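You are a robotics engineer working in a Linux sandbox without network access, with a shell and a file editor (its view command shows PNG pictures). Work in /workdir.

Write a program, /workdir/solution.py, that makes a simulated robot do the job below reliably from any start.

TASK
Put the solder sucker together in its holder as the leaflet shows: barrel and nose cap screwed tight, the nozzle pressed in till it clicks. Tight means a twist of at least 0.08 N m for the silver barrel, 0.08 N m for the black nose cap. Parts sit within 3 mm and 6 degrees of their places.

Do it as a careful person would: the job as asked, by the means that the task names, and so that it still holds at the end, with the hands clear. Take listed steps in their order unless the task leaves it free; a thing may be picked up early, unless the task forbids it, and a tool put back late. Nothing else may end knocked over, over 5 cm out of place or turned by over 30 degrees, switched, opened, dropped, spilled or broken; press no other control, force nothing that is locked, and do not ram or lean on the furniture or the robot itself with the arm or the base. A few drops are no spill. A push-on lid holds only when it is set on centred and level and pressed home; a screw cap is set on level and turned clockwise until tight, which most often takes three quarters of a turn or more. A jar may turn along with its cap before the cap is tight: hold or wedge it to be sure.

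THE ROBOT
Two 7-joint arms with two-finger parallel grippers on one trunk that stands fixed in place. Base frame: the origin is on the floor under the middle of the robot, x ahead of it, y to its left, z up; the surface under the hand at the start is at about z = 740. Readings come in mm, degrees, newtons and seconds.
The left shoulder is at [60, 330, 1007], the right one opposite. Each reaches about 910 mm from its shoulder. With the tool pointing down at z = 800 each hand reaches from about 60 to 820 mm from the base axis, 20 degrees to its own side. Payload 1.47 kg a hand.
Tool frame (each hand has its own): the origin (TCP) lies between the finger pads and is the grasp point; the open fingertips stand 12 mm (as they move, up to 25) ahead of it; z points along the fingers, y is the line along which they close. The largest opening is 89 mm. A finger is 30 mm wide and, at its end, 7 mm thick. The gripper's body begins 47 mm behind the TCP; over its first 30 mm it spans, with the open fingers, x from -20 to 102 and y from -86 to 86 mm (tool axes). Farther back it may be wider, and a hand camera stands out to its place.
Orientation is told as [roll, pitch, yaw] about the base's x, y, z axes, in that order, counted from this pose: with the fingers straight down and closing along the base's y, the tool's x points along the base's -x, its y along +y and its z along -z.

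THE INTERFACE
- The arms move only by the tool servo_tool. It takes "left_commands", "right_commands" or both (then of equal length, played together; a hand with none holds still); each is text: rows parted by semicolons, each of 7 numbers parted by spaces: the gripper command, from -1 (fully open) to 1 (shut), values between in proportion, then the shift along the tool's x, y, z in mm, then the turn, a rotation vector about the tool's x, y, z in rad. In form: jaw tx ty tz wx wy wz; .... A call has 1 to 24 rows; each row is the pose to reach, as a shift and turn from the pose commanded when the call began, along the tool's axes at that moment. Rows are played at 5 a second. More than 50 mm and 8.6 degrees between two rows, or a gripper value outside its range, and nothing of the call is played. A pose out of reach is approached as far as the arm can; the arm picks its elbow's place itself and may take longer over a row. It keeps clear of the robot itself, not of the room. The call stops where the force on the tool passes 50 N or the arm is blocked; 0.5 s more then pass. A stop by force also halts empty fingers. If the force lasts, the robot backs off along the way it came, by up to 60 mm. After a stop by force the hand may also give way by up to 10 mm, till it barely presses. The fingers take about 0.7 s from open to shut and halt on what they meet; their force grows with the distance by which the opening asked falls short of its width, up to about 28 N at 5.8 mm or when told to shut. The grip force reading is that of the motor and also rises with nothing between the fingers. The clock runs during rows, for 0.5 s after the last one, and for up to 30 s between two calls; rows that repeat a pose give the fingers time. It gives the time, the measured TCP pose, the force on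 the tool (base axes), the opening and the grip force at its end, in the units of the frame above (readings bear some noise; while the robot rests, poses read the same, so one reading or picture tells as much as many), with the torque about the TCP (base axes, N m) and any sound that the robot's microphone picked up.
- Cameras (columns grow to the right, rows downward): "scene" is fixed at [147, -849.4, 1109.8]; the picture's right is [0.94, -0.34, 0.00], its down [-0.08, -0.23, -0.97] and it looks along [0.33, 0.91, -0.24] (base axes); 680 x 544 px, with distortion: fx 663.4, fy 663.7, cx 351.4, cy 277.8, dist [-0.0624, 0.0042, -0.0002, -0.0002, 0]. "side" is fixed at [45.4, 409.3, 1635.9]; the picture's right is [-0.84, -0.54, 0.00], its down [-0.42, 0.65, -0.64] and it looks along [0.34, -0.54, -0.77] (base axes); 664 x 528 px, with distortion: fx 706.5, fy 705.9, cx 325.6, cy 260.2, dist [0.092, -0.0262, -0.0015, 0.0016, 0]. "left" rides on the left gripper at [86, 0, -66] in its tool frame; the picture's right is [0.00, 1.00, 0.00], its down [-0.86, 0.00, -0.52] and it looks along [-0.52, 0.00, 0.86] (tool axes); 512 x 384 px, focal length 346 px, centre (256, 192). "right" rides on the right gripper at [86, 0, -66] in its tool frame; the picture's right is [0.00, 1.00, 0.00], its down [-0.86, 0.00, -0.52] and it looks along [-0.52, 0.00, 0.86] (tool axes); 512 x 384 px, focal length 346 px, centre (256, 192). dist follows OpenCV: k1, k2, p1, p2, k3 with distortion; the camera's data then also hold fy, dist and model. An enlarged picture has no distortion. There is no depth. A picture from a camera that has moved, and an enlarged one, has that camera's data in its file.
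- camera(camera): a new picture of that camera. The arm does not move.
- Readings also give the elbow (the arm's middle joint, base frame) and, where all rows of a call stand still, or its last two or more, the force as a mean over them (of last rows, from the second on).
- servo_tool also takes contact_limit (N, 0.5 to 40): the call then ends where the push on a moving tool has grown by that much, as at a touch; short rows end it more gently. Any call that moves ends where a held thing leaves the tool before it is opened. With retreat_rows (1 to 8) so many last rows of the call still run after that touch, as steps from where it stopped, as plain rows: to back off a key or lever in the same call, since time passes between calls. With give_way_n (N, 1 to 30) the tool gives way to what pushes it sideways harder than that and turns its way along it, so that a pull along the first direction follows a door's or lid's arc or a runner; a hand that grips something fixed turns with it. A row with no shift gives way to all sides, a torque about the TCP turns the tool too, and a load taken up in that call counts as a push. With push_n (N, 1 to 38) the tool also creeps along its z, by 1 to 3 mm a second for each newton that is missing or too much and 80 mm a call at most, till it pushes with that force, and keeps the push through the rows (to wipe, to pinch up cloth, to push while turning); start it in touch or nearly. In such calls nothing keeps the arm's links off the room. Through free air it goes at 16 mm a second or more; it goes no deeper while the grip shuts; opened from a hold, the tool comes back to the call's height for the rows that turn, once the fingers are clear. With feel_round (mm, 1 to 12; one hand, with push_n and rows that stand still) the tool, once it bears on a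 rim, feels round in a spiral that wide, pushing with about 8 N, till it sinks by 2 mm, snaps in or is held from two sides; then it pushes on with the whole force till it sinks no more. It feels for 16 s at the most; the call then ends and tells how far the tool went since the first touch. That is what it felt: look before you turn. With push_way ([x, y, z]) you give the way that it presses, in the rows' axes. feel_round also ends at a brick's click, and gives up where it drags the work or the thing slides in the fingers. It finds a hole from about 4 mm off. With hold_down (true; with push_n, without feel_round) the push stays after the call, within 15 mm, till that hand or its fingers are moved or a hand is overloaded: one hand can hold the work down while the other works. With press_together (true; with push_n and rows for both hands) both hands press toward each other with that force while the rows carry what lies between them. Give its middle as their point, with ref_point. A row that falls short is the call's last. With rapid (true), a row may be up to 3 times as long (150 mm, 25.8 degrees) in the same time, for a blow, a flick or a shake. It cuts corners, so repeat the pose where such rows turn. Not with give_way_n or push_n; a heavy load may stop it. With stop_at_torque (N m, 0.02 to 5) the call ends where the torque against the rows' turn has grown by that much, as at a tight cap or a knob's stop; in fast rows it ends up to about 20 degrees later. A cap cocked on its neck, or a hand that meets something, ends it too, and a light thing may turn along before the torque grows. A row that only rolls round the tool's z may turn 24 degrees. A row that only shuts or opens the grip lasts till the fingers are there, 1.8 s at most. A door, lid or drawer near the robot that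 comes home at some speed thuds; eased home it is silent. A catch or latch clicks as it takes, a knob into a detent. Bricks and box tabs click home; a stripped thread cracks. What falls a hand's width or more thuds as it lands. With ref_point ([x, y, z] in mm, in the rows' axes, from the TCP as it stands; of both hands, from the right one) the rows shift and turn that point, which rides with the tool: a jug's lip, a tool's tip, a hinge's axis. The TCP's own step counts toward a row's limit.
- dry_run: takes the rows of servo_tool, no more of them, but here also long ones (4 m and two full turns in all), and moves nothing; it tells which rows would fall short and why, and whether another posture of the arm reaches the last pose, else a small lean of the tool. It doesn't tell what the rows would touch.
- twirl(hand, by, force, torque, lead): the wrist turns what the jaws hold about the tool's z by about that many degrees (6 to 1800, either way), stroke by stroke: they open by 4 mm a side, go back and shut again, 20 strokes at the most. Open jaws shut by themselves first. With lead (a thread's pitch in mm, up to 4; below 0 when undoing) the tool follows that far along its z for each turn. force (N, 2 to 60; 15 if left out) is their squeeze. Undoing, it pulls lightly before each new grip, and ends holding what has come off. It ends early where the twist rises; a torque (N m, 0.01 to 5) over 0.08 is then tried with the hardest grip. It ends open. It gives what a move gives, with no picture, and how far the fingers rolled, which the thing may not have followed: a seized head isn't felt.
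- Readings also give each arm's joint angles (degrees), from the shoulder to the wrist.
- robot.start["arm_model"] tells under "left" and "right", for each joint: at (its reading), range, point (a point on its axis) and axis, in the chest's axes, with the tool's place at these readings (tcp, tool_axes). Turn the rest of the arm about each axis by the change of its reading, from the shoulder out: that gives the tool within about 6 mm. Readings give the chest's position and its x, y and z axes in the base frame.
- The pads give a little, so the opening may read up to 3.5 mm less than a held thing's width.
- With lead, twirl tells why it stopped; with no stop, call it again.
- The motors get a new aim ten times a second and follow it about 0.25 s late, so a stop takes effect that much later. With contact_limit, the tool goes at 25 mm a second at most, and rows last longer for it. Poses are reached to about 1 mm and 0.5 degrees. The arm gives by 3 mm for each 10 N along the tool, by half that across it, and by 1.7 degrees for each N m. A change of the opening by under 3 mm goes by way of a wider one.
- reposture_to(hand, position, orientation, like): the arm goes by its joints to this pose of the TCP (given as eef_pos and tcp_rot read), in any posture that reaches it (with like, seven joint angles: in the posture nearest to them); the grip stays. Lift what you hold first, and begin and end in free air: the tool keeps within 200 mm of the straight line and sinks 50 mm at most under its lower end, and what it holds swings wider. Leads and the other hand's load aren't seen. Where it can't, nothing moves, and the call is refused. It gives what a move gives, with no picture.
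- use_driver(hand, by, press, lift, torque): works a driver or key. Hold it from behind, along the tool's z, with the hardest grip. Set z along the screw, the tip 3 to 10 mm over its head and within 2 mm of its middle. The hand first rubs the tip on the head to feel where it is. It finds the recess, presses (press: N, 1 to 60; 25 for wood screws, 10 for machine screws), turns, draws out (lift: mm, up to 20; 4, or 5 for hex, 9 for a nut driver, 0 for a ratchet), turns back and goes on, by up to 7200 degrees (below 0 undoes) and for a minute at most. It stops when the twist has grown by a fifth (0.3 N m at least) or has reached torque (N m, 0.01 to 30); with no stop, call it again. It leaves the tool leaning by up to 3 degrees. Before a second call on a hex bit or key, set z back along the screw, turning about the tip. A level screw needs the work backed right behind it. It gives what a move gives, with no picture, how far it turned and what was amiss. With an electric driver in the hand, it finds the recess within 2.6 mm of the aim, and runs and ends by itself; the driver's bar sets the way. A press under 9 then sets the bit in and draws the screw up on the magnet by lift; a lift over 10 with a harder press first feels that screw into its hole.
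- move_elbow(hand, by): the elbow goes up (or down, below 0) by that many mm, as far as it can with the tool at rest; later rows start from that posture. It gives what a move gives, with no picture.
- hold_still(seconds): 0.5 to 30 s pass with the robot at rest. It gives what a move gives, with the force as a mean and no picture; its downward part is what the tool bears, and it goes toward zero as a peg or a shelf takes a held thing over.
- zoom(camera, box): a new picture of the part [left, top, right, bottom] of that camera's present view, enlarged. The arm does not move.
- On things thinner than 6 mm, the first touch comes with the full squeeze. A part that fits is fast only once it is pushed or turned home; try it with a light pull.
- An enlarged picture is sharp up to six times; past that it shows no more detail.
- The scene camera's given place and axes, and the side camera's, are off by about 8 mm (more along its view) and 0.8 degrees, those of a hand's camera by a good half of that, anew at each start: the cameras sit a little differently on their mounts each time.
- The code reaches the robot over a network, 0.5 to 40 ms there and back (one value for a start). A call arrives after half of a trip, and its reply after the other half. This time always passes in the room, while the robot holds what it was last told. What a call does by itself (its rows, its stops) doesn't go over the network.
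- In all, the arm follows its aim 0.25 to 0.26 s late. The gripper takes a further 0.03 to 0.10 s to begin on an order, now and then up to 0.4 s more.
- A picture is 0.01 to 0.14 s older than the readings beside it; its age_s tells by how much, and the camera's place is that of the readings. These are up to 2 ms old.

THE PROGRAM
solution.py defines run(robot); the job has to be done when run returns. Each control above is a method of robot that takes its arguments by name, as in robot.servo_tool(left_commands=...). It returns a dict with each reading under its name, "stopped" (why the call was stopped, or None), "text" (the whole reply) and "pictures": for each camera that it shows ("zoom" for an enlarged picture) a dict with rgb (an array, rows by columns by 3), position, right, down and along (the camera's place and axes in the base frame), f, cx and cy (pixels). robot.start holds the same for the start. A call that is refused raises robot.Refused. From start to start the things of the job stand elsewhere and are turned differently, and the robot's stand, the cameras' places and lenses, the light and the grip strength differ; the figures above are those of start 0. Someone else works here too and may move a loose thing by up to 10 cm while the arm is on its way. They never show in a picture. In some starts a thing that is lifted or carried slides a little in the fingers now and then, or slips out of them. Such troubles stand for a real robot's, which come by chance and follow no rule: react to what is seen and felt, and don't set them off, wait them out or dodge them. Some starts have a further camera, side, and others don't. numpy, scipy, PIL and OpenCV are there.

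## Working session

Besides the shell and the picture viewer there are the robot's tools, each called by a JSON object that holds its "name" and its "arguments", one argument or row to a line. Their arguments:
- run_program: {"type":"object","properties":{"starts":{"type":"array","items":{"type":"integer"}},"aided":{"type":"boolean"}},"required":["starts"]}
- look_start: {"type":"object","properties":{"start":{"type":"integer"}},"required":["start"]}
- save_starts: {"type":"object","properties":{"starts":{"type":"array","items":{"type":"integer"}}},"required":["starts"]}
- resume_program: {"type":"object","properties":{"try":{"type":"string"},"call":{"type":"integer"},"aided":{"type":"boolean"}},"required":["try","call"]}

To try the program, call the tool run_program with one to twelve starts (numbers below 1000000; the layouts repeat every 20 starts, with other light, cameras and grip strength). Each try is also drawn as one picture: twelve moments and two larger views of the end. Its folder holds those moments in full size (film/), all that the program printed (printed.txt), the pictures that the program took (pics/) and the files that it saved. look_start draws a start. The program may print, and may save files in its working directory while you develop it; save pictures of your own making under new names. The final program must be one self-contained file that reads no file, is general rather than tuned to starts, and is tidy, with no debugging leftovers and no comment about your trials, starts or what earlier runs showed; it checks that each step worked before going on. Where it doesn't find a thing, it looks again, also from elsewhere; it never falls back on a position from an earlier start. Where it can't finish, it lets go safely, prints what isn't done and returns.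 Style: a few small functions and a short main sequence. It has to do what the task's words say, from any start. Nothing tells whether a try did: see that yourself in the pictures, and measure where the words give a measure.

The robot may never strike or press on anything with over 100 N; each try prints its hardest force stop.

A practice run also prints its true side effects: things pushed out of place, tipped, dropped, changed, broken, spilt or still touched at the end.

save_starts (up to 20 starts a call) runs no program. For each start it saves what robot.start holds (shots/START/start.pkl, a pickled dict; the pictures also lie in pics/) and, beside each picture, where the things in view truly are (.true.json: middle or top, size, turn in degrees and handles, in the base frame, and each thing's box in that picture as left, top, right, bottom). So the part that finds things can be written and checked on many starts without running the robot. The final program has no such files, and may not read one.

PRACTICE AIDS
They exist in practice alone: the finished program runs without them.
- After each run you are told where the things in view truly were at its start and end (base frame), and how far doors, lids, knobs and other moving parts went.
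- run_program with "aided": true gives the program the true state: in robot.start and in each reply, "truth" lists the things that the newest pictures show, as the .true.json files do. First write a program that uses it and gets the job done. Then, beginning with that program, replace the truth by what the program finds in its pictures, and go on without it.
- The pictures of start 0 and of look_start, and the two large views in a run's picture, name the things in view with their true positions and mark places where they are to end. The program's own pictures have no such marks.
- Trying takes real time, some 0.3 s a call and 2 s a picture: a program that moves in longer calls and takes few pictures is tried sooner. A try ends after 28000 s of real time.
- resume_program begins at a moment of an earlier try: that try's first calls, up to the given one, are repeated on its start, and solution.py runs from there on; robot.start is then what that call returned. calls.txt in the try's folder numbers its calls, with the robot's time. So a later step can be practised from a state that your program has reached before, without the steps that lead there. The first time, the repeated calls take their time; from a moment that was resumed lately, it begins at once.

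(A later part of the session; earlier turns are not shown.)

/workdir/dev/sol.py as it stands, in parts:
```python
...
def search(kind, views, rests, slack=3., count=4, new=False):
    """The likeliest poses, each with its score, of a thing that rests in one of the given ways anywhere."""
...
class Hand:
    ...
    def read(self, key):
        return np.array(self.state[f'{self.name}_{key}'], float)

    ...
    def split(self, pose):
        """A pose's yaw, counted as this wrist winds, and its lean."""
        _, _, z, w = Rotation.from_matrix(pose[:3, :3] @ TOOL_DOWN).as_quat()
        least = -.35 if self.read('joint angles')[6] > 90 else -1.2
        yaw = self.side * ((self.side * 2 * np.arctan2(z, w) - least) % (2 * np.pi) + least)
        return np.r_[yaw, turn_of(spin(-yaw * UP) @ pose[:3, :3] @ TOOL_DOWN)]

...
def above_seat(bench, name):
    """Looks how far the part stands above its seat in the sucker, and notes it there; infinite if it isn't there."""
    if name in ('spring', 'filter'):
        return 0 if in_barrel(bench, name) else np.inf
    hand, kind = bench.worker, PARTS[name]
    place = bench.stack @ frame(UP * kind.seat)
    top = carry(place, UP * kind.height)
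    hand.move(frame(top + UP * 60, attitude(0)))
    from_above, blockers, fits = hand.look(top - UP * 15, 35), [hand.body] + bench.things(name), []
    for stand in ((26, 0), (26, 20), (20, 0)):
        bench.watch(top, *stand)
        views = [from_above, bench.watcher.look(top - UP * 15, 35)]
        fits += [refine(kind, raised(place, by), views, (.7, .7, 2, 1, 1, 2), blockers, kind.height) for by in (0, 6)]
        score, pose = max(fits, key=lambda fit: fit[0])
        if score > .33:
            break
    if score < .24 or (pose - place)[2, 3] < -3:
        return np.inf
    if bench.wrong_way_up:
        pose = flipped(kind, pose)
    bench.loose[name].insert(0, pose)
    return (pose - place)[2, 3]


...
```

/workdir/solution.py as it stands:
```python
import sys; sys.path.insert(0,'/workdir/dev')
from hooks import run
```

{"name": "run_program", "arguments": {
  "starts": [164,165,166,167,168,169,170,171,172,177],
  "aided": false
}}

```text
start 164: the program ran to its end; ended at 1016 s after 582 calls; force stops 0; side effects: none; picture: runs/039_start164/film.png
truly, at the start (base frame, mm): blue sucker handle middle [554.0, 74.0, 789.0], turned -90.0 degrees; brass piston middle [556.0, 164.0, 783.0], turned -90.0 degrees; steel spring middle [594.0, -12.0, 760.0], turned 144.0 degrees; yellow filter middle [430.0, 119.0, 771.0], turned 56.0 degrees; silver barrel middle [313.0, 8.0, 777.0], turned -176.0 degrees; black nose cap middle [513.0, 161.0, 774.0], turned -77.0 degrees; white nozzle middle [442.0, 72.0, 774.0], turned -90.0 degrees; silver heat sink middle [495.0, -340.0, 750.0], turned -95.0 degrees; yellow taped transformer middle [375.0, -340.0, 754.0], turned -84.0 degrees; sucker parts block middle [500.0, 120.0, 753.0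], turned -90.0 degrees; brown flat box left side middle [451.0, -426.0, 741.0], turned to 0.0 degrees (shut 90.0, open 0.0); brown flat box left front ear middle [357.0, -426.0, 741.0], turned to -0.0 degrees (shut 90.0, open 0.0); brown flat box left back ear middle [542.0, -426.0, 741.0], turned to 0.0 degrees (shut 90.0, open 0.0); leaflet middle [771.0, 83.0, 873.0], turned -89.0 degrees; brown flat box left lid wing middle [632.0, -436.0, 741.0], turned to 0.0 degrees (shut 90.0, open 0.0)
truly, at the end (base frame, mm): blue sucker handle middle [484.0, -50.0, 792.0], turned -91.0 degrees; brass piston middle [485.0, -51.0, 814.0], turned -91.0 degrees; steel spring middle [485.0, -51.0, 872.0], turned 172.0 degrees; yellow filter middle [485.0, -50.0, 897.0], turned 83.0 degrees; silver barrel middle [485.0, -50.0, 866.0], turned -177.0 degrees; black nose cap middle [485.0, -50.0, 903.0], turned -76.0 degrees; white nozzle middle [485.0, -50.0, 919.0], turned -90.0 degrees; yellow taped transformer middle [375.0, -340.0, 754.0], turned -84.0 degrees; silver heat sink middle [495.0, -340.0, 750.0], turned -95.0 degrees; brown flat box left side middle [451.0, -426.0, 741.0], turned to 0.0 degrees (shut 90.0, open 0.0); brown flat box left front ear middle [357.0, -426.0, 741.0], turned to -0.0 degrees (shut 90.0, open 0.0); brown flat box left back ear middle [542.0, -426.0, 741.0], turned to 0.0 degrees (shut 90.0, open 0.0); brown flat box middle [451.0, -540.0, 741.0], turned -90.0 degrees; brown flat box front wall middle [360.0, -540.0, 741.0], turned to -0.0 degrees (shut 90.0, open 0.0); brown flat box wall top middle [334.0, -540.0, 741.0], turned to -0.0 degrees (shut 90.0, open 0.0); brown flat box back wall middle [543.0, -540.0, 741.0], turned to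 -0.0 degrees (shut 90.0, open 0.0)
truly, parts that move: brown flat box left side turns from 90 (shut) to 0 (open) degrees: 0 at the start, 0 to 0 on the way, 0 at the end; brown flat box left front ear turns from 90 (shut) to 0 (open) degrees: -0 at the start, -0 to -0 on the way, -0 at the end; brown flat box left back ear turns from 90 (shut) to 0 (open) degrees: 0 at the start, 0 to 0 on the way, 0 at the end; brown flat box left lid wing turns from 90 (shut) to 0 (open) degrees: 0 at the start, 0 to 0 on the way, 0 at the end; brown flat box front wall turns from 90 (shut) to 0 (open) degrees: -0 at the start, -0 to -0 on the way, -0 at the end; brown flat box wall top turns from 90 (shut) to 0 (open) degrees: -0 at the start, -0 to -0 on the way, -0 at the end; brown flat box back wall turns from 90 (shut) to 0 (open) degrees: -0 at the start, -0 to -0 on the way, -0 at the end

start 165: the program ran to its end; ended at 1055 s after 603 calls; force stops 0; side effects: none; picture: runs/039_start165/film.png
truly, at the start (base frame, mm): blue sucker handle middle [513.0, 30.0, 789.0], turned -106.0 degrees; brass piston middle [539.0, 116.0, 783.0], turned -106.0 degrees; steel spring middle [561.0, -64.0, 760.0], turned -165.0 degrees; yellow filter middle [422.0, 163.0, 771.0], turned 164.0 degrees; silver barrel middle [680.0, 63.0, 777.0], turned -53.0 degrees; black nose cap middle [538.0, 70.0, 774.0], turned -18.0 degrees; white nozzle middle [404.0, 59.0, 774.0], turned -106.0 degrees; sucker parts block middle [473.0, 89.0, 753.0], turned -106.0 degrees; yellow taped transformer middle [425.0, -390.0, 754.0], turned -84.0 degrees; silver heat sink middle [545.0, -390.0, 750.0], turned -95.0 degrees; brown flat box left front ear middle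 [407.0, -476.0, 741.0], turned to -0.0 degrees (shut 90.0, open 0.0); brown flat box left side middle [501.0, -476.0, 741.0], turned to 0.0 degrees (shut 90.0, open 0.0); leaflet middle [827.0, -122.0, 873.0], turned -84.0 degrees
truly, at the end (base frame, mm): blue sucker handle middle [534.0, -100.0, 792.0], turned -91.0 degrees; brass piston middle [535.0, -100.0, 814.0], turned -107.0 degrees; steel spring middle [535.0, -101.0, 872.0], turned -59.0 degrees; yellow filter middle [535.0, -101.0, 897.0], turned 167.0 degrees; silver barrel middle [535.0, -100.0, 866.0], turned -49.0 degrees; black nose cap middle [535.0, -100.0, 903.0], turned -19.0 degrees; white nozzle middle [535.0, -100.0, 920.0], turned -106.0 degrees; yellow taped transformer middle [425.0, -390.0, 754.0], turned -84.0 degrees; silver heat sink middle [545.0, -390.0, 750.0], turned -95.0 degrees; brown flat box left front ear middle [407.0, -476.0, 741.0], turned to -0.0 degrees (shut 90.0, open 0.0); brown flat box left side middle [501.0, -476.0, 741.0], turned to 0.0 degrees (shut 90.0, open 0.0); brown flat box left back ear middle [593.0, -476.0, 741.0], turned to 0.0 degrees (shut 90.0, open 0.0); brown flat box front wall middle [410.0, -590.0, 741.0], turned to -0.0 degrees (shut 90.0, open 0.0); brown flat box wall top middle [384.0, -590.0, 741.0], turned to -0.0 degrees (shut 90.0, open 0.0); brown flat box inner wall middle [358.0, -590.0, 741.0], turned to 0.0 degrees (shut 90.0, open 0.0); brown flat box middle [502.0, -590.0, 741.0], turned -90.0 degrees
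truly, parts that move: brown flat box left front ear turns from 90 (shut) to 0 (open) degrees: -0 at the start, -0 to -0 on the way, -0 at the end; brown flat box left side turns from 90 (shut) to 0 (open) degrees: 0 at the start, 0 to 0 on the way, 0 at the end; brown flat box left back ear turns from 90 (shut) to 0 (open) degrees: 0 at the start, 0 to 0 on the way, 0 at the end; brown flat box front wall turns from 90 (shut) to 0 (open) degrees: -0 at the start, -0 to -0 on the way, -0 at the end; brown flat box wall top turns from 90 (shut) to 0 (open) degrees: -0 at the start, -0 to -0 on the way, -0 at the end; brown flat box inner wall turns from 90 (shut) to 0 (open) degrees: 0 at the start, 0 to 0 on the way, 0 at the end; brown flat box left lid wing turns from 90 (shut) to 0 (open) degrees: 0 at the start, 0 to 0 on the way, 0 at the end

start 166: the program ran to its end; ended at 1228 s after 690 calls; force stops 0; side effects: none; picture: runs/039_start166/film.png
truly, at the start (base frame, mm): blue sucker handle middle [550.0, 69.0, 789.0], turned -87.0 degrees; brass piston middle [546.0, 160.0, 783.0], turned -87.0 degrees; steel spring middle [304.0, -14.0, 760.0], turned 129.0 degrees; yellow filter middle [503.0, 170.0, 771.0], turned -75.0 degrees; silver barrel middle [645.0, -95.0, 777.0], turned -87.0 degrees; black nose cap middle [472.0, 91.0, 774.0], turned -13.0 degrees; white nozzle middle [438.0, 61.0, 774.0], turned -87.0 degrees; yellow taped transformer middle [375.0, -340.0, 754.0], turned -84.0 degrees; sucker parts block middle [493.0, 112.0, 753.0], turned -87.0 degrees; silver heat sink middle [495.0, -340.0, 750.0], turned -95.0 degrees; brown flat box left side middle [451.0, -426.0, 741.0], turned to 0.0 degrees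 (shut 90.0, open 0.0); brown flat box left front ear middle [357.0, -426.0, 741.0], turned to -0.0 degrees (shut 90.0, open 0.0); brown flat box left back ear middle [543.0, -426.0, 741.0], turned to 0.0 degrees (shut 90.0, open 0.0)
truly, at the end (base frame, mm): blue sucker handle middle [484.0, -50.0, 792.0], turned -90.0 degrees; brass piston middle [485.0, -49.0, 814.0], turned -86.0 degrees; steel spring middle [484.0, -50.0, 872.0], turned 142.0 degrees; yellow filter middle [485.0, -49.0, 897.0], turned -77.0 degrees; silver barrel middle [485.0, -50.0, 866.0], turned -88.0 degrees; black nose cap middle [485.0, -50.0, 903.0], turned -13.0 degrees; white nozzle middle [485.0, -50.0, 919.0], turned -86.0 degrees; yellow taped transformer middle [375.0, -340.0, 754.0], turned -84.0 degrees; silver heat sink middle [495.0, -340.0, 750.0], turned -95.0 degrees; brown flat box left side middle [451.0, -426.0, 741.0], turned to 0.0 degrees (shut 90.0, open 0.0); brown flat box left front ear middle [357.0, -426.0, 741.0], turned to -0.0 degrees (shut 90.0, open 0.0); brown flat box left back ear middle [543.0, -426.0, 741.0], turned to 0.0 degrees (shut 90.0, open 0.0); brown flat box middle [452.0, -540.0, 741.0], turned -90.0 degrees; brown flat box front wall middle [360.0, -540.0, 741.0], turned to -0.0 degrees (shut 90.0, open 0.0); brown flat box wall top middle [334.0, -540.0, 741.0], turned to -0.0 degrees (shut 90.0, open 0.0); brown flat box back wall middle [543.0, -540.0, 741.0], turned to -0.0 degrees (shut 90.0, open 0.0)
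truly, parts that move: brown flat box left side turns from 90 (shut) to 0 (open) degrees: 0 at the start, 0 to 0 on the way, 0 at the end; brown flat box left front ear turns from 90 (shut) to 0 (open) degrees: -0 at the start, -0 to -0 on the way, -0 at the end; brown flat box left back ear turns from 90 (shut) to 0 (open) degrees: 0 at the start, 0 to 0 on the way, 0 at the end; brown flat box front wall turns from 90 (shut) to 0 (open) degrees: -0 at the start, -0 to -0 on the way, -0 at the end; brown flat box wall top turns from 90 (shut) to 0 (open) degrees: -0 at the start, -0 to -0 on the way, -0 at the end; brown flat box back wall turns from 90 (shut) to 0 (open) degrees: -0 at the start, -0 to -0 on the way, -0 at the end; brown flat box left lid wing turns from 90 (shut) to 0 (open) degrees: 0 at the start, 0 to 0 on the way, 0 at the end
A try at the cap failed: the fingers closed to 0.0 mm on the cap

start 167: the program ran to its end; ended at 1002 s after 559 calls; force stops 0; side effects: none; picture: runs/039_start167/film.png
truly, at the start (base frame, mm): blue sucker handle middle [600.0, -71.0, 789.0], turned -94.0 degrees; brass piston middle [608.0, 19.0, 783.0], turned -94.0 degrees; steel spring middle [612.0, -187.0, 760.0], turned -61.0 degrees; yellow filter middle [503.0, 5.0, 771.0], turned 161.0 degrees; silver barrel middle [355.0, -174.0, 777.0], turned 27.0 degrees; black nose cap middle [546.0, 19.0, 774.0], turned 74.0 degrees; white nozzle middle [488.0, -65.0, 774.0], turned -94.0 degrees; sucker parts block middle [549.0, -21.0, 753.0], turned -94.0 degrees; yellow taped transformer middle [375.0, -490.0, 754.0], turned -84.0 degrees; silver heat sink middle [495.0, -490.0, 750.0], turned -95.0 degrees; brown flat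 box left side middle [452.0, -576.0, 741.0], turned to 0.0 degrees (shut 90.0, open 0.0); brown flat box left front ear middle [357.0, -576.0, 741.0], turned to -0.0 degrees (shut 90.0, open 0.0); brown flat box left back ear middle [543.0, -576.0, 741.0], turned to 0.0 degrees (shut 90.0, open 0.0)
truly, at the end (base frame, mm): blue sucker handle middle [484.0, -200.0, 792.0], turned -92.0 degrees; brass piston middle [485.0, -200.0, 814.0], turned -96.0 degrees; steel spring middle [484.0, -199.0, 872.0], turned -35.0 degrees; yellow filter middle [485.0, -200.0, 897.0], turned 162.0 degrees; silver barrel middle [485.0, -200.0, 866.0], turned 26.0 degrees; black nose cap middle [485.0, -200.0, 903.0], turned 74.0 degrees; white nozzle middle [485.0, -200.0, 920.0], turned -94.0 degrees; yellow taped transformer middle [375.0, -490.0, 754.0], turned -84.0 degrees; silver heat sink middle [495.0, -490.0, 750.0], turned -95.0 degrees; brown flat box left side middle [452.0, -576.0, 741.0], turned to 0.0 degrees (shut 90.0, open 0.0); brown flat box left front ear middle [357.0, -576.0, 741.0], turned to -0.0 degrees (shut 90.0, open 0.0); brown flat box left back ear middle [543.0, -576.0, 741.0], turned to 0.0 degrees (shut 90.0, open 0.0)
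truly, parts that move: brown flat box left side turns from 90 (shut) to 0 (open) degrees: 0 at the start, 0 to 0 on the way, 0 at the end; brown flat box left front ear turns from 90 (shut) to 0 (open) degrees: -0 at the start, -0 to -0 on the way, -0 at the end; brown flat box left back ear turns from 90 (shut) to 0 (open) degrees: 0 at the start, 0 to 0 on the way, 0 at the end; brown flat box left lid wing turns from 90 (shut) to 0 (open) degrees: 0 at the start, 0 to 0 on the way, 0 at the end

start 168: the program ran to its end; ended at 1080 s after 597 calls; force stops 0; side effects: none; picture: runs/039_start168/film.png
truly, at the start (base frame, mm): blue sucker handle middle [570.0, 128.0, 789.0], turned -88.0 degrees; brass piston middle [567.0, 219.0, 783.0], turned -88.0 degrees; steel spring middle [380.0, -40.0, 760.0], turned 174.0 degrees; yellow filter middle [474.0, 221.0, 771.0], turned -24.0 degrees; silver barrel middle [529.0, 58.0, 777.0], turned -4.0 degrees; black nose cap middle [578.0, 171.0, 774.0], turned 96.0 degrees; white nozzle middle [458.0, 121.0, 774.0], turned -88.0 degrees; silver heat sink middle [445.0, -290.0, 750.0], turned -95.0 degrees; yellow taped transformer middle [325.0, -290.0, 754.0], turned -84.0 degrees; sucker parts block middle [514.0, 172.0, 753.0], turned -88.0 degrees; brown flat box left side middle [401.0, -376.0, 741.0], turned to 0.0 degrees (shut 90.0, open 0.0); brown flat box left back ear middle [493.0, -376.0, 741.0], turned to 0.0 degrees (shut 90.0, open 0.0); brown flat box left front ear middle [307.0, -376.0, 741.0], turned to -0.0 degrees (shut 90.0, open 0.0); leaflet middle [747.0, -14.0, 873.0], turned -87.0 degrees; brown flat box left lid wing middle [582.0, -386.0, 741.0], turned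 to 0.0 degrees (shut 90.0, open 0.0)
truly, at the end (base frame, mm): blue sucker handle middle [434.0, 0.0, 792.0], turned -92.0 degrees; brass piston middle [435.0, 1.0, 814.0], turned -89.0 degrees; steel spring middle [436.0, -1.0, 872.0], turned 166.0 degrees; yellow filter middle [435.0, -1.0, 897.0], turned -27.0 degrees; silver barrel middle [435.0, 0.0, 866.0], turned -6.0 degrees; black nose cap middle [435.0, 0.0, 903.0], turned 105.0 degrees; white nozzle middle [434.0, 0.0, 919.0], turned -87.0 degrees; silver heat sink middle [445.0, -290.0, 750.0], turned -95.0 degrees; brown flat box left side middle [401.0, -376.0, 741.0], turned to 0.0 degrees (shut 90.0, open 0.0); brown flat box left back ear middle [493.0, -376.0, 741.0], turned to 0.0 degrees (shut 90.0, open 0.0); yellow taped transformer middle [325.0, -290.0, 754.0], turned -84.0 degrees; brown flat box left front ear middle [307.0, -376.0, 741.0], turned to -0.0 degrees (shut 90.0, open 0.0); brown flat box middle [401.0, -490.0, 741.0], turned -90.0 degrees; brown flat box back wall middle [493.0, -490.0, 741.0], turned to -0.0 degrees (shut 90.0, open 0.0); brown flat box left lid wing middle [582.0, -386.0, 741.0], turned to 0.0 degrees (shut 90.0, open 0.0); brown flat box front wall middle [310.0, -490.0, 741.0], turned to -0.0 degrees (shut 90.0, open 0.0)
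truly, parts that move: brown flat box left side turns from 90 (shut) to 0 (open) degrees: 0 at the start, 0 to 0 on the way, 0 at the end; brown flat box left back ear turns from 90 (shut) to 0 (open) degrees: 0 at the start, 0 to 0 on the way, 0 at the end; brown flat box left front ear turns from 90 (shut) to 0 (open) degrees: -0 at the start, -0 to -0 on the way, -0 at the end; brown flat box left lid wing turns from 90 (shut) to 0 (open) degrees: 0 at the start, 0 to 0 on the way, 0 at the end; brown flat box back wall turns from 90 (shut) to 0 (open) degrees: -0 at the start, -0 to -0 on the way, -0 at the end; brown flat box front wall turns from 90 (shut) to 0 (open) degrees: -0 at the start, -0 to -0 on the way, -0 at the end; brown flat box wall top turns from 90 (shut) to 0 (open) degrees: -0 at the start, -0 to -0 on the way, -0 at the end; brown flat box lid turns from 90 (shut) to 0 (open) degrees: -0 at the start, -0 to -0 on the way, -0 at the end

start 169: the program ran to its end; ended at 1041 s after 609 calls; force stops 0; side effects: none; picture: runs/039_start169/film.png
truly, at the start (base frame, mm): blue sucker handle middle [418.0, 108.0, 789.0], turned -97.0 degrees; brass piston middle [429.0, 198.0, 783.0], turned -97.0 degrees; steel spring middle [496.0, -53.0, 760.0], turned -1.0 degrees; yellow filter middle [371.0, 191.0, 771.0], turned 166.0 degrees; silver barrel middle [501.0, 145.0, 777.0], turned 6.0 degrees; black nose cap middle [348.0, 123.0, 774.0], turned 110.0 degrees; white nozzle middle [306.0, 119.0, 774.0], turned -97.0 degrees; silver heat sink middle [445.0, -290.0, 750.0], turned -95.0 degrees; yellow taped transformer middle [325.0, -290.0, 754.0], turned -84.0 degrees; brown flat box left side middle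 [401.0, -376.0, 741.0], turned to 0.0 degrees (shut 90.0, open 0.0); brown flat box left back ear middle [493.0, -376.0, 741.0], turned to 0.0 degrees (shut 90.0, open 0.0); sucker parts block middle [369.0, 160.0, 753.0], turned -97.0 degrees; brown flat box left front ear middle [307.0, -376.0, 741.0], turned to -0.0 degrees (shut 90.0, open 0.0); leaflet middle [709.0, 45.0, 873.0], turned -89.0 degrees; brown flat box left lid wing middle [582.0, -386.0, 741.0], turned to 0.0 degrees (shut 90.0, open 0.0); brown flat box middle [401.0, -490.0, 741.0], turned -90.0 degrees
truly, at the end (base frame, mm): blue sucker handle middle [434.0, 0.0, 792.0], turned -90.0 degrees; brass piston middle [435.0, 0.0, 814.0], turned -97.0 degrees; steel spring middle [435.0, -1.0, 872.0], turned -2.0 degrees; yellow filter middle [435.0, 0.0, 897.0], turned 171.0 degrees; silver barrel middle [435.0, 0.0, 866.0], turned 6.0 degrees; black nose cap middle [435.0, 0.0, 903.0], turned 111.0 degrees; white nozzle middle [435.0, 0.0, 919.0], turned -96.0 degrees; silver heat sink middle [445.0, -290.0, 750.0], turned -95.0 degrees; brown flat box left side middle [401.0, -376.0, 741.0], turned to 0.0 degrees (shut 90.0, open 0.0); brown flat box left back ear middle [493.0, -376.0, 741.0], turned to 0.0 degrees (shut 90.0, open 0.0); yellow taped transformer middle [325.0, -290.0, 754.0], turned -84.0 degrees; brown flat box left front ear middle [307.0, -376.0, 741.0], turned to -0.0 degrees (shut 90.0, open 0.0); brown flat box middle [401.0, -490.0, 741.0], turned -90.0 degrees; brown flat box back wall middle [493.0, -490.0, 741.0], turned to -0.0 degrees (shut 90.0, open 0.0); brown flat box left lid wing middle [582.0, -386.0, 741.0], turned to 0.0 degrees (shut 90.0, open 0.0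); brown flat box front wall middle [310.0, -490.0, 741.0], turned to -0.0 degrees (shut 90.0, open 0.0)
truly, parts that move: brown flat box left side turns from 90 (shut) to 0 (open) degrees: 0 at the start, 0 to 0 on the way, 0 at the end; brown flat box left back ear turns from 90 (shut) to 0 (open) degrees: 0 at the start, 0 to 0 on the way, 0 at the end; brown flat box left front ear turns from 90 (shut) to 0 (open) degrees: -0 at the start, -0 to -0 on the way, -0 at the end; brown flat box left lid wing turns from 90 (shut) to 0 (open) degrees: 0 at the start, 0 to 0 on the way, 0 at the end; brown flat box back wall turns from 90 (shut) to 0 (open) degrees: -0 at the start, -0 to -0 on the way, -0 at the end; brown flat box front wall turns from 90 (shut) to 0 (open) degrees: -0 at the start, -0 to -0 on the way, -0 at the end; brown flat box wall top turns from 90 (shut) to 0 (open) degrees: -0 at the start, -0 to -0 on the way, -0 at the end; brown flat box inner wall turns from 90 (shut) to 0 (open) degrees: 0 at the start, 0 to 0 on the way, 0 at the end

start 170: the program ran to its end; ended at 1112 s after 664 calls; force stops 0; side effects: none; picture: runs/039_start170/film.png
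truly, at the start (base frame, mm): blue sucker handle middle [512.0, 18.0, 789.0], turned -108.0 degrees; brass piston middle [541.0, 103.0, 783.0], turned -108.0 degrees; steel spring middle [346.0, 87.0, 760.0], turned 62.0 degrees; yellow filter middle [458.0, 83.0, 771.0], turned 141.0 degrees; silver barrel middle [268.0, 64.0, 777.0], turned -149.0 degrees; black nose cap middle [419.0, 96.0, 774.0], turned -108.0 degrees; white nozzle middle [405.0, 50.0, 774.0], turned -108.0 degrees; sucker parts block middle [475.0, 78.0, 753.0], turned -108.0 degrees; leaflet middle [710.0, -149.0, 873.0], turned -89.0 degrees; silver heat sink middle [445.0, -390.0, 750.0], turned -95.0 degrees; yellow taped transformer middle [325.0, -390.0, 754.0], turned -84.0 degrees; brown flat box left side middle [401.0, -476.0, 741.0], turned to 0.0 degrees (shut 90.0, open 0.0); brown flat box left back ear middle [493.0, -476.0, 741.0], turned to 0.0 degrees (shut 90.0, open 0.0); brown flat box left front ear middle [307.0, -476.0, 741.0], turned to -0.0 degrees (shut 90.0, open 0.0); brown flat box left lid wing middle [583.0, -486.0, 741.0], turned to 0.0 degrees (shut 90.0, open 0.0)
truly, at the end (base frame, mm): blue sucker handle middle [434.0, -100.0, 792.0], turned -90.0 degrees; brass piston middle [435.0, -100.0, 814.0], turned -109.0 degrees; steel spring middle [434.0, -99.0, 872.0], turned 66.0 degrees; yellow filter middle [434.0, -100.0, 897.0], turned 145.0 degrees; silver barrel middle [435.0, -100.0, 866.0], turned -149.0 degrees; black nose cap middle [435.0, -100.0, 903.0], turned -137.0 degrees; white nozzle middle [435.0, -100.0, 919.0], turned -108.0 degrees; silver heat sink middle [445.0, -390.0, 750.0], turned -95.0 degrees; yellow taped transformer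 middle [325.0, -390.0, 754.0], turned -84.0 degrees; brown flat box left side middle [401.0, -476.0, 741.0], turned to 0.0 degrees (shut 90.0, open 0.0); brown flat box left back ear middle [493.0, -476.0, 741.0], turned to 0.0 degrees (shut 90.0, open 0.0); brown flat box left front ear middle [307.0, -476.0, 741.0], turned to -0.0 degrees (shut 90.0, open 0.0); brown flat box left lid wing middle [583.0, -486.0, 741.0], turned to 0.0 degrees (shut 90.0, open 0.0); brown flat box middle [402.0, -590.0, 741.0], turned -90.0 degrees; brown flat box back wall middle [493.0, -590.0, 741.0], turned to -0.0 degrees (shut 90.0, open 0.0); leaflet middle [710.0, -149.0, 873.0], turned -89.0 degrees
truly, parts that move: brown flat box left side turns from 90 (shut) to 0 (open) degrees: 0 at the start, 0 to 0 on the way, 0 at the end; brown flat box left back ear turns from 90 (shut) to 0 (open) degrees: 0 at the start, 0 to 0 on the way, 0 at the end; brown flat box left front ear turns from 90 (shut) to 0 (open) degrees: -0 at the start, -0 to -0 on the way, -0 at the end; brown flat box left lid wing turns from 90 (shut) to 0 (open) degrees: 0 at the start, 0 to 0 on the way, 0 at the end; brown flat box back wall turns from 90 (shut) to 0 (open) degrees: -0 at the start, -0 to -0 on the way, -0 at the end; brown flat box front wall turns from 90 (shut) to 0 (open) degrees: -0 at the start, -0 to -0 on the way, -0 at the end
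A try at the filter failed: the fingers closed to 0.0 mm on the filter

start 171: the program ran to its end; ended at 1031 s after 589 calls; force stops 0; side effects: none; picture: runs/039_start171/film.png
truly, at the start (base frame, mm): blue sucker handle middle [402.0, -84.0, 789.0], turned -59.0 degrees; brass piston middle [356.0, -6.0, 783.0], turned -59.0 degrees; steel spring middle [489.0, 21.0, 760.0], turned 136.0 degrees; yellow filter middle [268.0, -46.0, 771.0], turned 131.0 degrees; silver barrel middle [546.0, -229.0, 777.0], turned 93.0 degrees; black nose cap middle [289.0, -86.0, 774.0], turned -123.0 degrees; white nozzle middle [307.0, -144.0, 774.0], turned -59.0 degrees; sucker parts block middle [331.0, -73.0, 753.0], turned -59.0 degrees; yellow taped transformer middle [325.0, -490.0, 754.0], turned -84.0 degrees; silver heat sink middle [445.0, -490.0, 750.0], turned -95.0 degrees
truly, at the end (base frame, mm): blue sucker handle middle [434.0, -200.0, 792.0], turned -92.0 degrees; brass piston middle [435.0, -200.0, 814.0], turned -61.0 degrees; steel spring middle [435.0, -199.0, 872.0], turned 129.0 degrees; yellow filter middle [435.0, -199.0, 897.0], turned 170.0 degrees; silver barrel middle [435.0, -200.0, 866.0], turned 91.0 degrees; black nose cap middle [435.0, -200.0, 903.0], turned -124.0 degrees; white nozzle middle [435.0, -200.0, 919.0], turned -59.0 degrees; silver heat sink middle [445.0, -490.0, 750.0], turned -95.0 degrees; yellow taped transformer middle [325.0, -490.0, 754.0], turned -84.0 degrees; leaflet middle [712.0, -239.0, 873.0], turned -90.0 degrees; brown flat box left side middle [402.0, -576.0, 741.0], turned to 0.0 degrees (shut 90.0, open 0.0); brown flat box left back ear middle [493.0, -576.0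, 741.0], turned to 0.0 degrees (shut 90.0, open 0.0); brown flat box left front ear middle [307.0, -576.0, 741.0], turned to -0.0 degrees (shut 90.0, open 0.0)
truly, parts that move: brown flat box left side turns from 90 (shut) to 0 (open) degrees: 0 at the start, 0 to 0 on the way, 0 at the end; brown flat box left back ear turns from 90 (shut) to 0 (open) degrees: 0 at the start, 0 to 0 on the way, 0 at the end; brown flat box left front ear turns from 90 (shut) to 0 (open) degrees: -0 at the start, -0 to -0 on the way, -0 at the end; brown flat box left lid wing turns from 90 (shut) to 0 (open) degrees: 0 at the start, 0 to 0 on the way, 0 at the end

start 172: the program ran to its end; ended at 1054 s after 590 calls; force stops 0; side effects: none; picture: runs/039_start172/film.png
truly, at the start (base frame, mm): blue sucker handle middle [603.0, -14.0, 789.0], turned -115.0 degrees; brass piston middle [643.0, 67.0, 783.0], turned -115.0 degrees; steel spring middle [673.0, 56.0, 760.0], turned -43.0 degrees; yellow filter middle [541.0, 119.0, 771.0], turned -115.0 degrees; silver barrel middle [430.0, -36.0, 777.0], turned 35.0 degrees; black nose cap middle [586.0, 78.0, 774.0], turned 3.0 degrees; white nozzle middle [500.0, 32.0, 774.0], turned -115.0 degrees; sucker parts block middle [573.0, 51.0, 753.0], turned -115.0 degrees; yellow taped transformer middle [425.0, -440.0, 754.0], turned -84.0 degrees; silver heat sink middle [545.0, -440.0, 750.0], turned -95.0 degrees
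truly, at the end (base frame, mm): blue sucker handle middle [534.0, -150.0, 792.0], turned -91.0 degrees; brass piston middle [535.0, -149.0, 814.0], turned -123.0 degrees; steel spring middle [535.0, -150.0, 872.0], turned -48.0 degrees; yellow filter middle [535.0, -150.0, 897.0], turned -118.0 degrees; silver barrel middle [535.0, -150.0, 866.0], turned 32.0 degrees; black nose cap middle [535.0, -150.0, 903.0], turned 2.0 degrees; white nozzle middle [535.0, -150.0, 919.0], turned -115.0 degrees; yellow taped transformer middle [425.0, -440.0, 754.0], turned -84.0 degrees; silver heat sink middle [545.0, -440.0, 750.0], turned -95.0 degrees; brown flat box left front ear middle [407.0, -526.0, 741.0], turned to -0.0 degrees (shut 90.0, open 0.0); brown flat box left side middle [502.0, -526.0, 741.0], turned to 0.0 degrees (shut 90.0, open 0.0); brown flat box left back ear middle [593.0, -526.0, 741.0], turned to 0.0 degrees (shut 90.0, open 0.0)
truly, parts that move: brown flat box left front ear turns from 90 (shut) to 0 (open) degrees: -0 at the start, -0 to -0 on the way, -0 at the end; brown flat box left side turns from 90 (shut) to 0 (open) degrees: 0 at the start, 0 to 0 on the way, 0 at the end; brown flat box left back ear turns from 90 (shut) to 0 (open) degrees: 0 at the start, 0 to 0 on the way, 0 at the end; brown flat box left lid wing turns from 90 (shut) to 0 (open) degrees: 0 at the start, 0 to 0 on the way, 0 at the end; brown flat box front wall turns from 90 (shut) to 0 (open) degrees: -0 at the start, -0 to -0 on the way, -0 at the end; brown flat box wall top turns from 90 (shut) to 0 (open) degrees: -0 at the start, -0 to -0 on the way, -0 at the end; brown flat box inner wall turns from 90 (shut) to 0 (open) degrees: 0 at the start, 0 to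 0 on the way, 0 at the end; brown flat box back wall turns from 90 (shut) to 0 (open) degrees: -0 at the start, -0 to -0 on the way, -0 at the end

start 177: the program ran to its end; ended at 1039 s after 588 calls; force stops 0; side effects: none; picture: runs/039_start177/film.png
truly, at the start (base frame, mm): blue sucker handle middle [602.0, 59.0, 789.0], turned -91.0 degrees; brass piston middle [605.0, 149.0, 783.0], turned -91.0 degrees; steel spring middle [436.0, -50.0, 760.0], turned -83.0 degrees; yellow filter middle [561.0, 47.0, 771.0], turned -147.0 degrees; silver barrel middle [683.0, 45.0, 777.0], turned -163.0 degrees; black nose cap middle [508.0, 144.0, 774.0], turned 95.0 degrees; white nozzle middle [490.0, 59.0, 774.0], turned -91.0 degrees; yellow taped transformer middle [425.0, -340.0, 754.0], turned -84.0 degrees; silver heat sink middle [545.0, -340.0, 750.0], turned -95.0 degrees; sucker parts block middle [549.0, 106.0, 753.0], turned -91.0 degrees; brown flat box left front ear middle [407.0, -426.0, 741.0], turned to -0.0 degrees (shut 90.0, open 0.0); brown flat box left side middle [501.0, -426.0, 741.0], turned to 0.0 degrees (shut 90.0, open 0.0); brown flat box left back ear middle [593.0, -426.0, 741.0], turned to 0.0 degrees (shut 90.0, open 0.0)
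truly, at the end (base frame, mm): blue sucker handle middle [533.0, -50.0, 792.0], turned -91.0 degrees; brass piston middle [534.0, -50.0, 814.0], turned -91.0 degrees; steel spring middle [533.0, -50.0, 872.0], turned -73.0 degrees; yellow filter middle [535.0, -49.0, 897.0], turned -147.0 degrees; silver barrel middle [535.0, -50.0, 866.0], turned -164.0 degrees; black nose cap middle [535.0, -50.0, 903.0], turned 94.0 degrees; white nozzle middle [535.0, -50.0, 919.0], turned -91.0 degrees; yellow taped transformer middle [425.0, -340.0, 754.0], turned -84.0 degrees; brown flat box left front ear middle [407.0, -426.0, 741.0], turned to -0.0 degrees (shut 90.0, open 0.0); silver heat sink middle [545.0, -340.0, 750.0], turned -95.0 degrees; brown flat box left side middle [501.0, -426.0, 741.0], turned to 0.0 degrees (shut 90.0, open 0.0); brown flat box left back ear middle [593.0, -426.0, 741.0], turned to 0.0 degrees (shut 90.0, open 0.0); brown flat box front wall middle [410.0, -540.0, 741.0], turned to -0.0 degrees (shut 90.0, open 0.0); brown flat box wall top middle [384.0, -540.0, 741.0], turned to -0.0 degrees (shut 90.0, open 0.0); brown flat box inner wall middle [358.0, -540.0, 741.0], turned to 0.0 degrees (shut 90.0, open 0.0); brown flat box middle [502.0, -540.0, 741.0], turned -90.0 degrees
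truly, parts that move: brown flat box left front ear turns from 90 (shut) to 0 (open) degrees: -0 at the start, -0 to -0 on the way, -0 at the end; brown flat box left side turns from 90 (shut) to 0 (open) degrees: 0 at the start, 0 to 0 on the way, 0 at the end; brown flat box left back ear turns from 90 (shut) to 0 (open) degrees: 0 at the start, 0 to 0 on the way, 0 at the end; brown flat box front wall turns from 90 (shut) to 0 (open) degrees: -0 at the start, -0 to -0 on the way, -0 at the end; brown flat box wall top turns from 90 (shut) to 0 (open) degrees: -0 at the start, -0 to -0 on the way, -0 at the end; brown flat box inner wall turns from 90 (shut) to 0 (open) degrees: 0 at the start, 0 to 0 on the way, 0 at the end; brown flat box left lid wing turns from 90 (shut) to 0 (open) degrees: 0 at the start, 0 to 0 on the way, 0 at the end
```

```bash
cd /workdir; rm dev/NEG; cp dev/sol.py solution.py; python - <<'E'
import glob,re,collections
A=collections.defaultdict(list)
for d in sorted(glob.glob('runs/039_*')):
    t=open(d+'/o.txt').read()
    for m in re.finditer(r'NEG (\w+)\n(.*?)NEG result (\S+)',t,re.S):
        A[m[1]].append((max(re.findall(r'fit \w+ (\S+)',m[2])),m[3]))
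    print(d,t.count('rose to the torque'),t.count('heard: snap'),t.count('thud'),[l[:70] for l in t.split('\n') if 'fit nozzle' in l and re.search(r' 90[3-9]\.',l)][-2:])
for k,v in A.items(): print(k,v)
E
grep -n "fit cap\|>>\|search cap" runs/039_start166/o.txt | cut -c1-200; grep -n "fit filter\|>>\|search filter" runs/039_start170/o.txt | cut -c1-200
```

```text
runs/039_start164 2 1 0 ['  fit nozzle 0.05 foot [485.32 -50.84 905.97] axis [-0.51  0.23] yaw -', '  fit nozzle 0.40 foot [484.69 -50.25 905.53] axis [1.01 0.1 ] yaw -1.']
runs/039_start165 2 1 0 ['  fit nozzle 0.30 foot [535.44 -99.72 906.21] axis [ 0.94 -0.22] yaw 0', '  fit nozzle 0.35 foot [535.11 -99.81 905.98] axis [ 1.15 -0.02] yaw 0']
runs/039_start166 2 1 0 ['  fit nozzle 0.04 foot [484.97 -49.69 905.07] axis [ 0.12 -0.35] yaw -', '  fit nozzle 0.44 foot [484.67 -49.59 906.8 ] axis [0.38 0.22] yaw 0.2']
runs/039_start167 2 1 0 ['  fit nozzle 0.04 foot [ 484.61 -199.64  904.56] axis [-0.04  0.51] ya', '  fit nozzle 0.43 foot [ 484.4  -200.09  906.56] axis [0.95 0.42] yaw ']
runs/039_start168 2 1 0 ['  fit nozzle 0.40 foot [435.2    0.16 905.89] axis [-2.26  0.6 ] yaw -']
runs/039_start169 2 1 0 ['  fit nozzle 0.32 foot [435.1   -0.1  905.54] axis [0.21 1.12] yaw 0.7', '  fit nozzle 0.39 foot [435.46  -0.18 905.38] axis [-0.26  1.15] yaw -']
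runs/039_start170 2 1 0 ['  fit nozzle 0.05 foot [435.26 -98.85 904.27] axis [ 0.05 -0.29] yaw -', '  fit nozzle 0.37 foot [435.26 -99.87 905.57] axis [-0.08  0.41] yaw 0']
runs/039_start171 2 1 0 ['  fit nozzle 0.05 foot [ 435.29 -197.45  905.03] axis [-0.58 -0.86] ya', '  fit nozzle 0.40 foot [ 435.   -199.93  905.31] axis [0.04 0.36] yaw ']
runs/039_start172 2 1 0 ['  fit nozzle 0.05 foot [ 535.49 -147.59  905.11] axis [-0.63 -1.  ] ya', '  fit nozzle 0.40 foot [ 534.62 -149.78  905.89] axis [0.19 0.51] yaw ']
runs/039_start177 2 1 0 ['  fit nozzle 0.05 foot [534.93 -49.91 904.4 ] axis [-0.32 -0.35] yaw -', '  fit nozzle 0.40 foot [534.21 -49.95 905.65] axis [0.69 0.19] yaw -0.']
handle [('0.07', 'inf'), ('0.07', 'inf'), ('0.06', 'inf'), ('0.07', 'inf'), ('0.06', 'inf'), ('0.06', 'inf'), ('0.06', 'inf'), ('0.06', 'inf'), ('0.07', 'inf'), ('0.07', 'inf')]
piston [('0.21', 'inf'), ('0.18', 'inf'), ('0.19', 'inf'), ('0.18', 'inf'), ('0.19', 'inf'), ('0.20', 'inf'), ('0.10', 'inf'), ('0.16', 'inf'), ('0.18', 'inf'), ('0.21', 'inf')]
barrel [('0.12', 'inf'), ('0.08', 'inf'), ('0.09', 'inf'), ('0.08', 'inf'), ('0.08', 'inf'), ('0.10', 'inf'), ('0.08', 'inf'), ('0.07', 'inf'), ('0.09', 'inf'), ('0.09', 'inf')]
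cap [('0.10', 'inf'), ('0.07', 'inf'), ('0.08', 'inf'), ('0.09', 'inf'), ('0.11', 'inf'), ('0.11', 'inf'), ('0.09', 'inf'), ('0.12', 'inf'), ('0.06', 'inf'), ('0.14', 'inf'), ('0.09', 'inf')]
nozzle [('0.05', 'inf'), ('0.07', 'inf'), ('0.04', 'inf'), ('0.07', 'inf'), ('0.06', 'inf'), ('0.04', 'inf'), ('0.05', 'inf'), ('0.07', 'inf'), ('0.06', 'inf'), ('0.06', 'inf')]
11:  search cap [(0.42, 473, 92, 766), (0.2, 476, 93, 740), (0.13, 479, -50, 766), (0.12, 484, 170, 740)]
51:  fit cap 0.08 foot [487.06 -49.62 893.8 ] axis [-0.57 -0.14] yaw 0.9 | moved [ 2.43  0.24 -2.23] top [ 2.27  0.21 -2.23] pics [68, 69]
52:  fit cap 0.07 foot [483.14 -50.91 898.51] axis [-0.64  1.34] yaw 0.5 | moved [-1.48 -1.1   2.47] top [-1.66 -0.72  2.47] pics [70, 71]
53:  fit cap 0.03 foot [482.84 -50.22 899.44] axis [-0.5  -0.08] yaw -2.0 | moved [-1.79 -0.41 -2.59] top [-1.93 -0.43 -2.59] pics [72, 73]
55:  fit cap 0.38 foot [472.5   90.2  766.21] axis [0. 0.] yaw 0.0 | moved [-0.5  -1.3   0.21] top [-0.5  -1.3   0.21] pics [74, 75]
56:>> A try at the cap failed: the fingers closed to 0.0 mm on the cap
57:  search cap [(0.13, 552, 156, 740), (0.13, 485, 168, 740), (0.12, 546, 136, 766), (0.11, 503, 104, 766)]
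59:  search cap [(0.19, 552, 140, 778, 159), (0.16, 563, 149, 752, 159), (0.13, 553, 63, 778, 95), (0.13, 552, 156, 740), (0.13, 559, 67, 752, 95), (0.12, 546, 136, 766), (0.09, 562, 70, 740), (0.08, 
62:  fit cap 0.08 foot [487.04 -50.85 892.81] axis [-0.51 -0.5 ] yaw -0.4 | moved [ 2.42 -0.99 -3.23] top [ 2.28 -1.12 -3.23] pics [76, 77]
63:  fit cap 0.09 foot [483.14 -51.5  896.52] axis [-0.42  1.08] yaw -1.1 | moved [-1.47 -1.69 -5.52] top [-1.59 -1.39 -5.52] pics [78, 79]
64:  fit cap 0.04 foot [484.3  -50.7  895.17] axis [-0.99  0.22] yaw -1.9 | moved [-0.32 -0.88 -0.87] top [-0.6  -0.82 -0.87] pics [80, 81]
66:  fit cap 0.07 foot [487.06 -50.9  892.32] axis [-1.4  -0.82] yaw -1.2 | moved [ 2.44 -1.04 -3.72] top [ 2.05 -1.27 -3.73] pics [82, 83]
67:  fit cap 0.09 foot [483.15 -51.94 896.08] axis [0.56 0.29] yaw -1.9 | moved [-1.45 -2.14  0.05] top [-1.3  -2.05  0.05] pics [84, 85]
68:  fit cap 0.04 foot [485.14 -50.2  894.45] axis [-0.62 -0.14] yaw -0.2 | moved [ 0.52 -0.37 -1.59] top [ 0.34 -0.4  -1.59] pics [86, 87]
70:  fit cap 0.43 foot [538.07 145.92 780.56] axis [ 52.64 -22.62] yaw 157.8 | moved [ 2.41 -0.68  0.3 ] top [ 2.48 -0.1   0.29] pics [88, 89, 90]
71:  fit cap 0.48 foot [482.72 -50.66 920.55] axis [ 0.24 -0.37] yaw -0.3 | moved [-2.85 -0.48  0.53] top [-2.77 -0.49  0.53] pics [91, 92, 93]
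74:  fit cap 0.41 foot [484.92 -49.62 896.31] axis [-0.55  1.63] yaw -1.1 | moved [ 0.28 -0.04 -5.6 ] top [ 0.12  0.41 -5.6 ] pics [97, 98]
10:  search filter [(0.43, 458, 82, 766), (0.15, 460, 87, 740), (0.12, 534, 16, 740), (0.1, 560, 93, 740)]
46:  fit filter 0.48 foot [458.28  83.06 765.62] axis [0. 0.] yaw 0.0 | moved [ 0.28  0.56 -0.38] top [ 0.28  0.56 -0.38] pics [59, 60]
47:>> A try at the filter failed: the fingers closed to 0.0 mm on the filter
48:  search filter [(0.4, 482, 39, 766), (0.15, 488, 38, 740), (0.09, 436, -98, 740), (0.08, 436, -98, 766)]
51:  search filter [(0.4, 482, 39, 766), (0.17, 481, 34, 773, 84), (0.15, 488, 38, 740), (0.12, 487, 39, 747, 84), (0.08, 436, -98, 766), (0.08, 436, -98, 740), (0.07, 451, -98, 773, 180), (0.05, 420,
55:  fit filter 0.49 foot [482.57  39.42 765.46] axis [0. 0.] yaw 0.0 | moved [ 0.57  0.42 -0.54] top [ 0.57  0.42 -0.54] pics [62, 63]
56:  fit filter 0.37 foot [ 437.02 -100.12  920.58] axis [ 0.42 -0.25] yaw -0.5 | moved [0.25 0.66 0.52] top [0.32 0.65 0.52] pics [64, 65, 66]
```

```bash
cd /workdir; sed -i 's/if score < .24 or (pose - place)\[2, 3\] < -3:/if score < .26 or (pose - place)[2, 3] < -3:/' dev/sol.py; grep -n "score < .26" dev/sol.py; awk 'length>120' dev/sol.py | wc -l; cp dev/sol.py dev/sol_v9.py; cp dev/sol.py solution.py; python -m py_compile solution.py && cmp dev/sol.py solution.py && echo ok; rm -rf __pycache__
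```

```text
959:    if score < .26 or (pose - place)[2, 3] < -3:
0
ok
```

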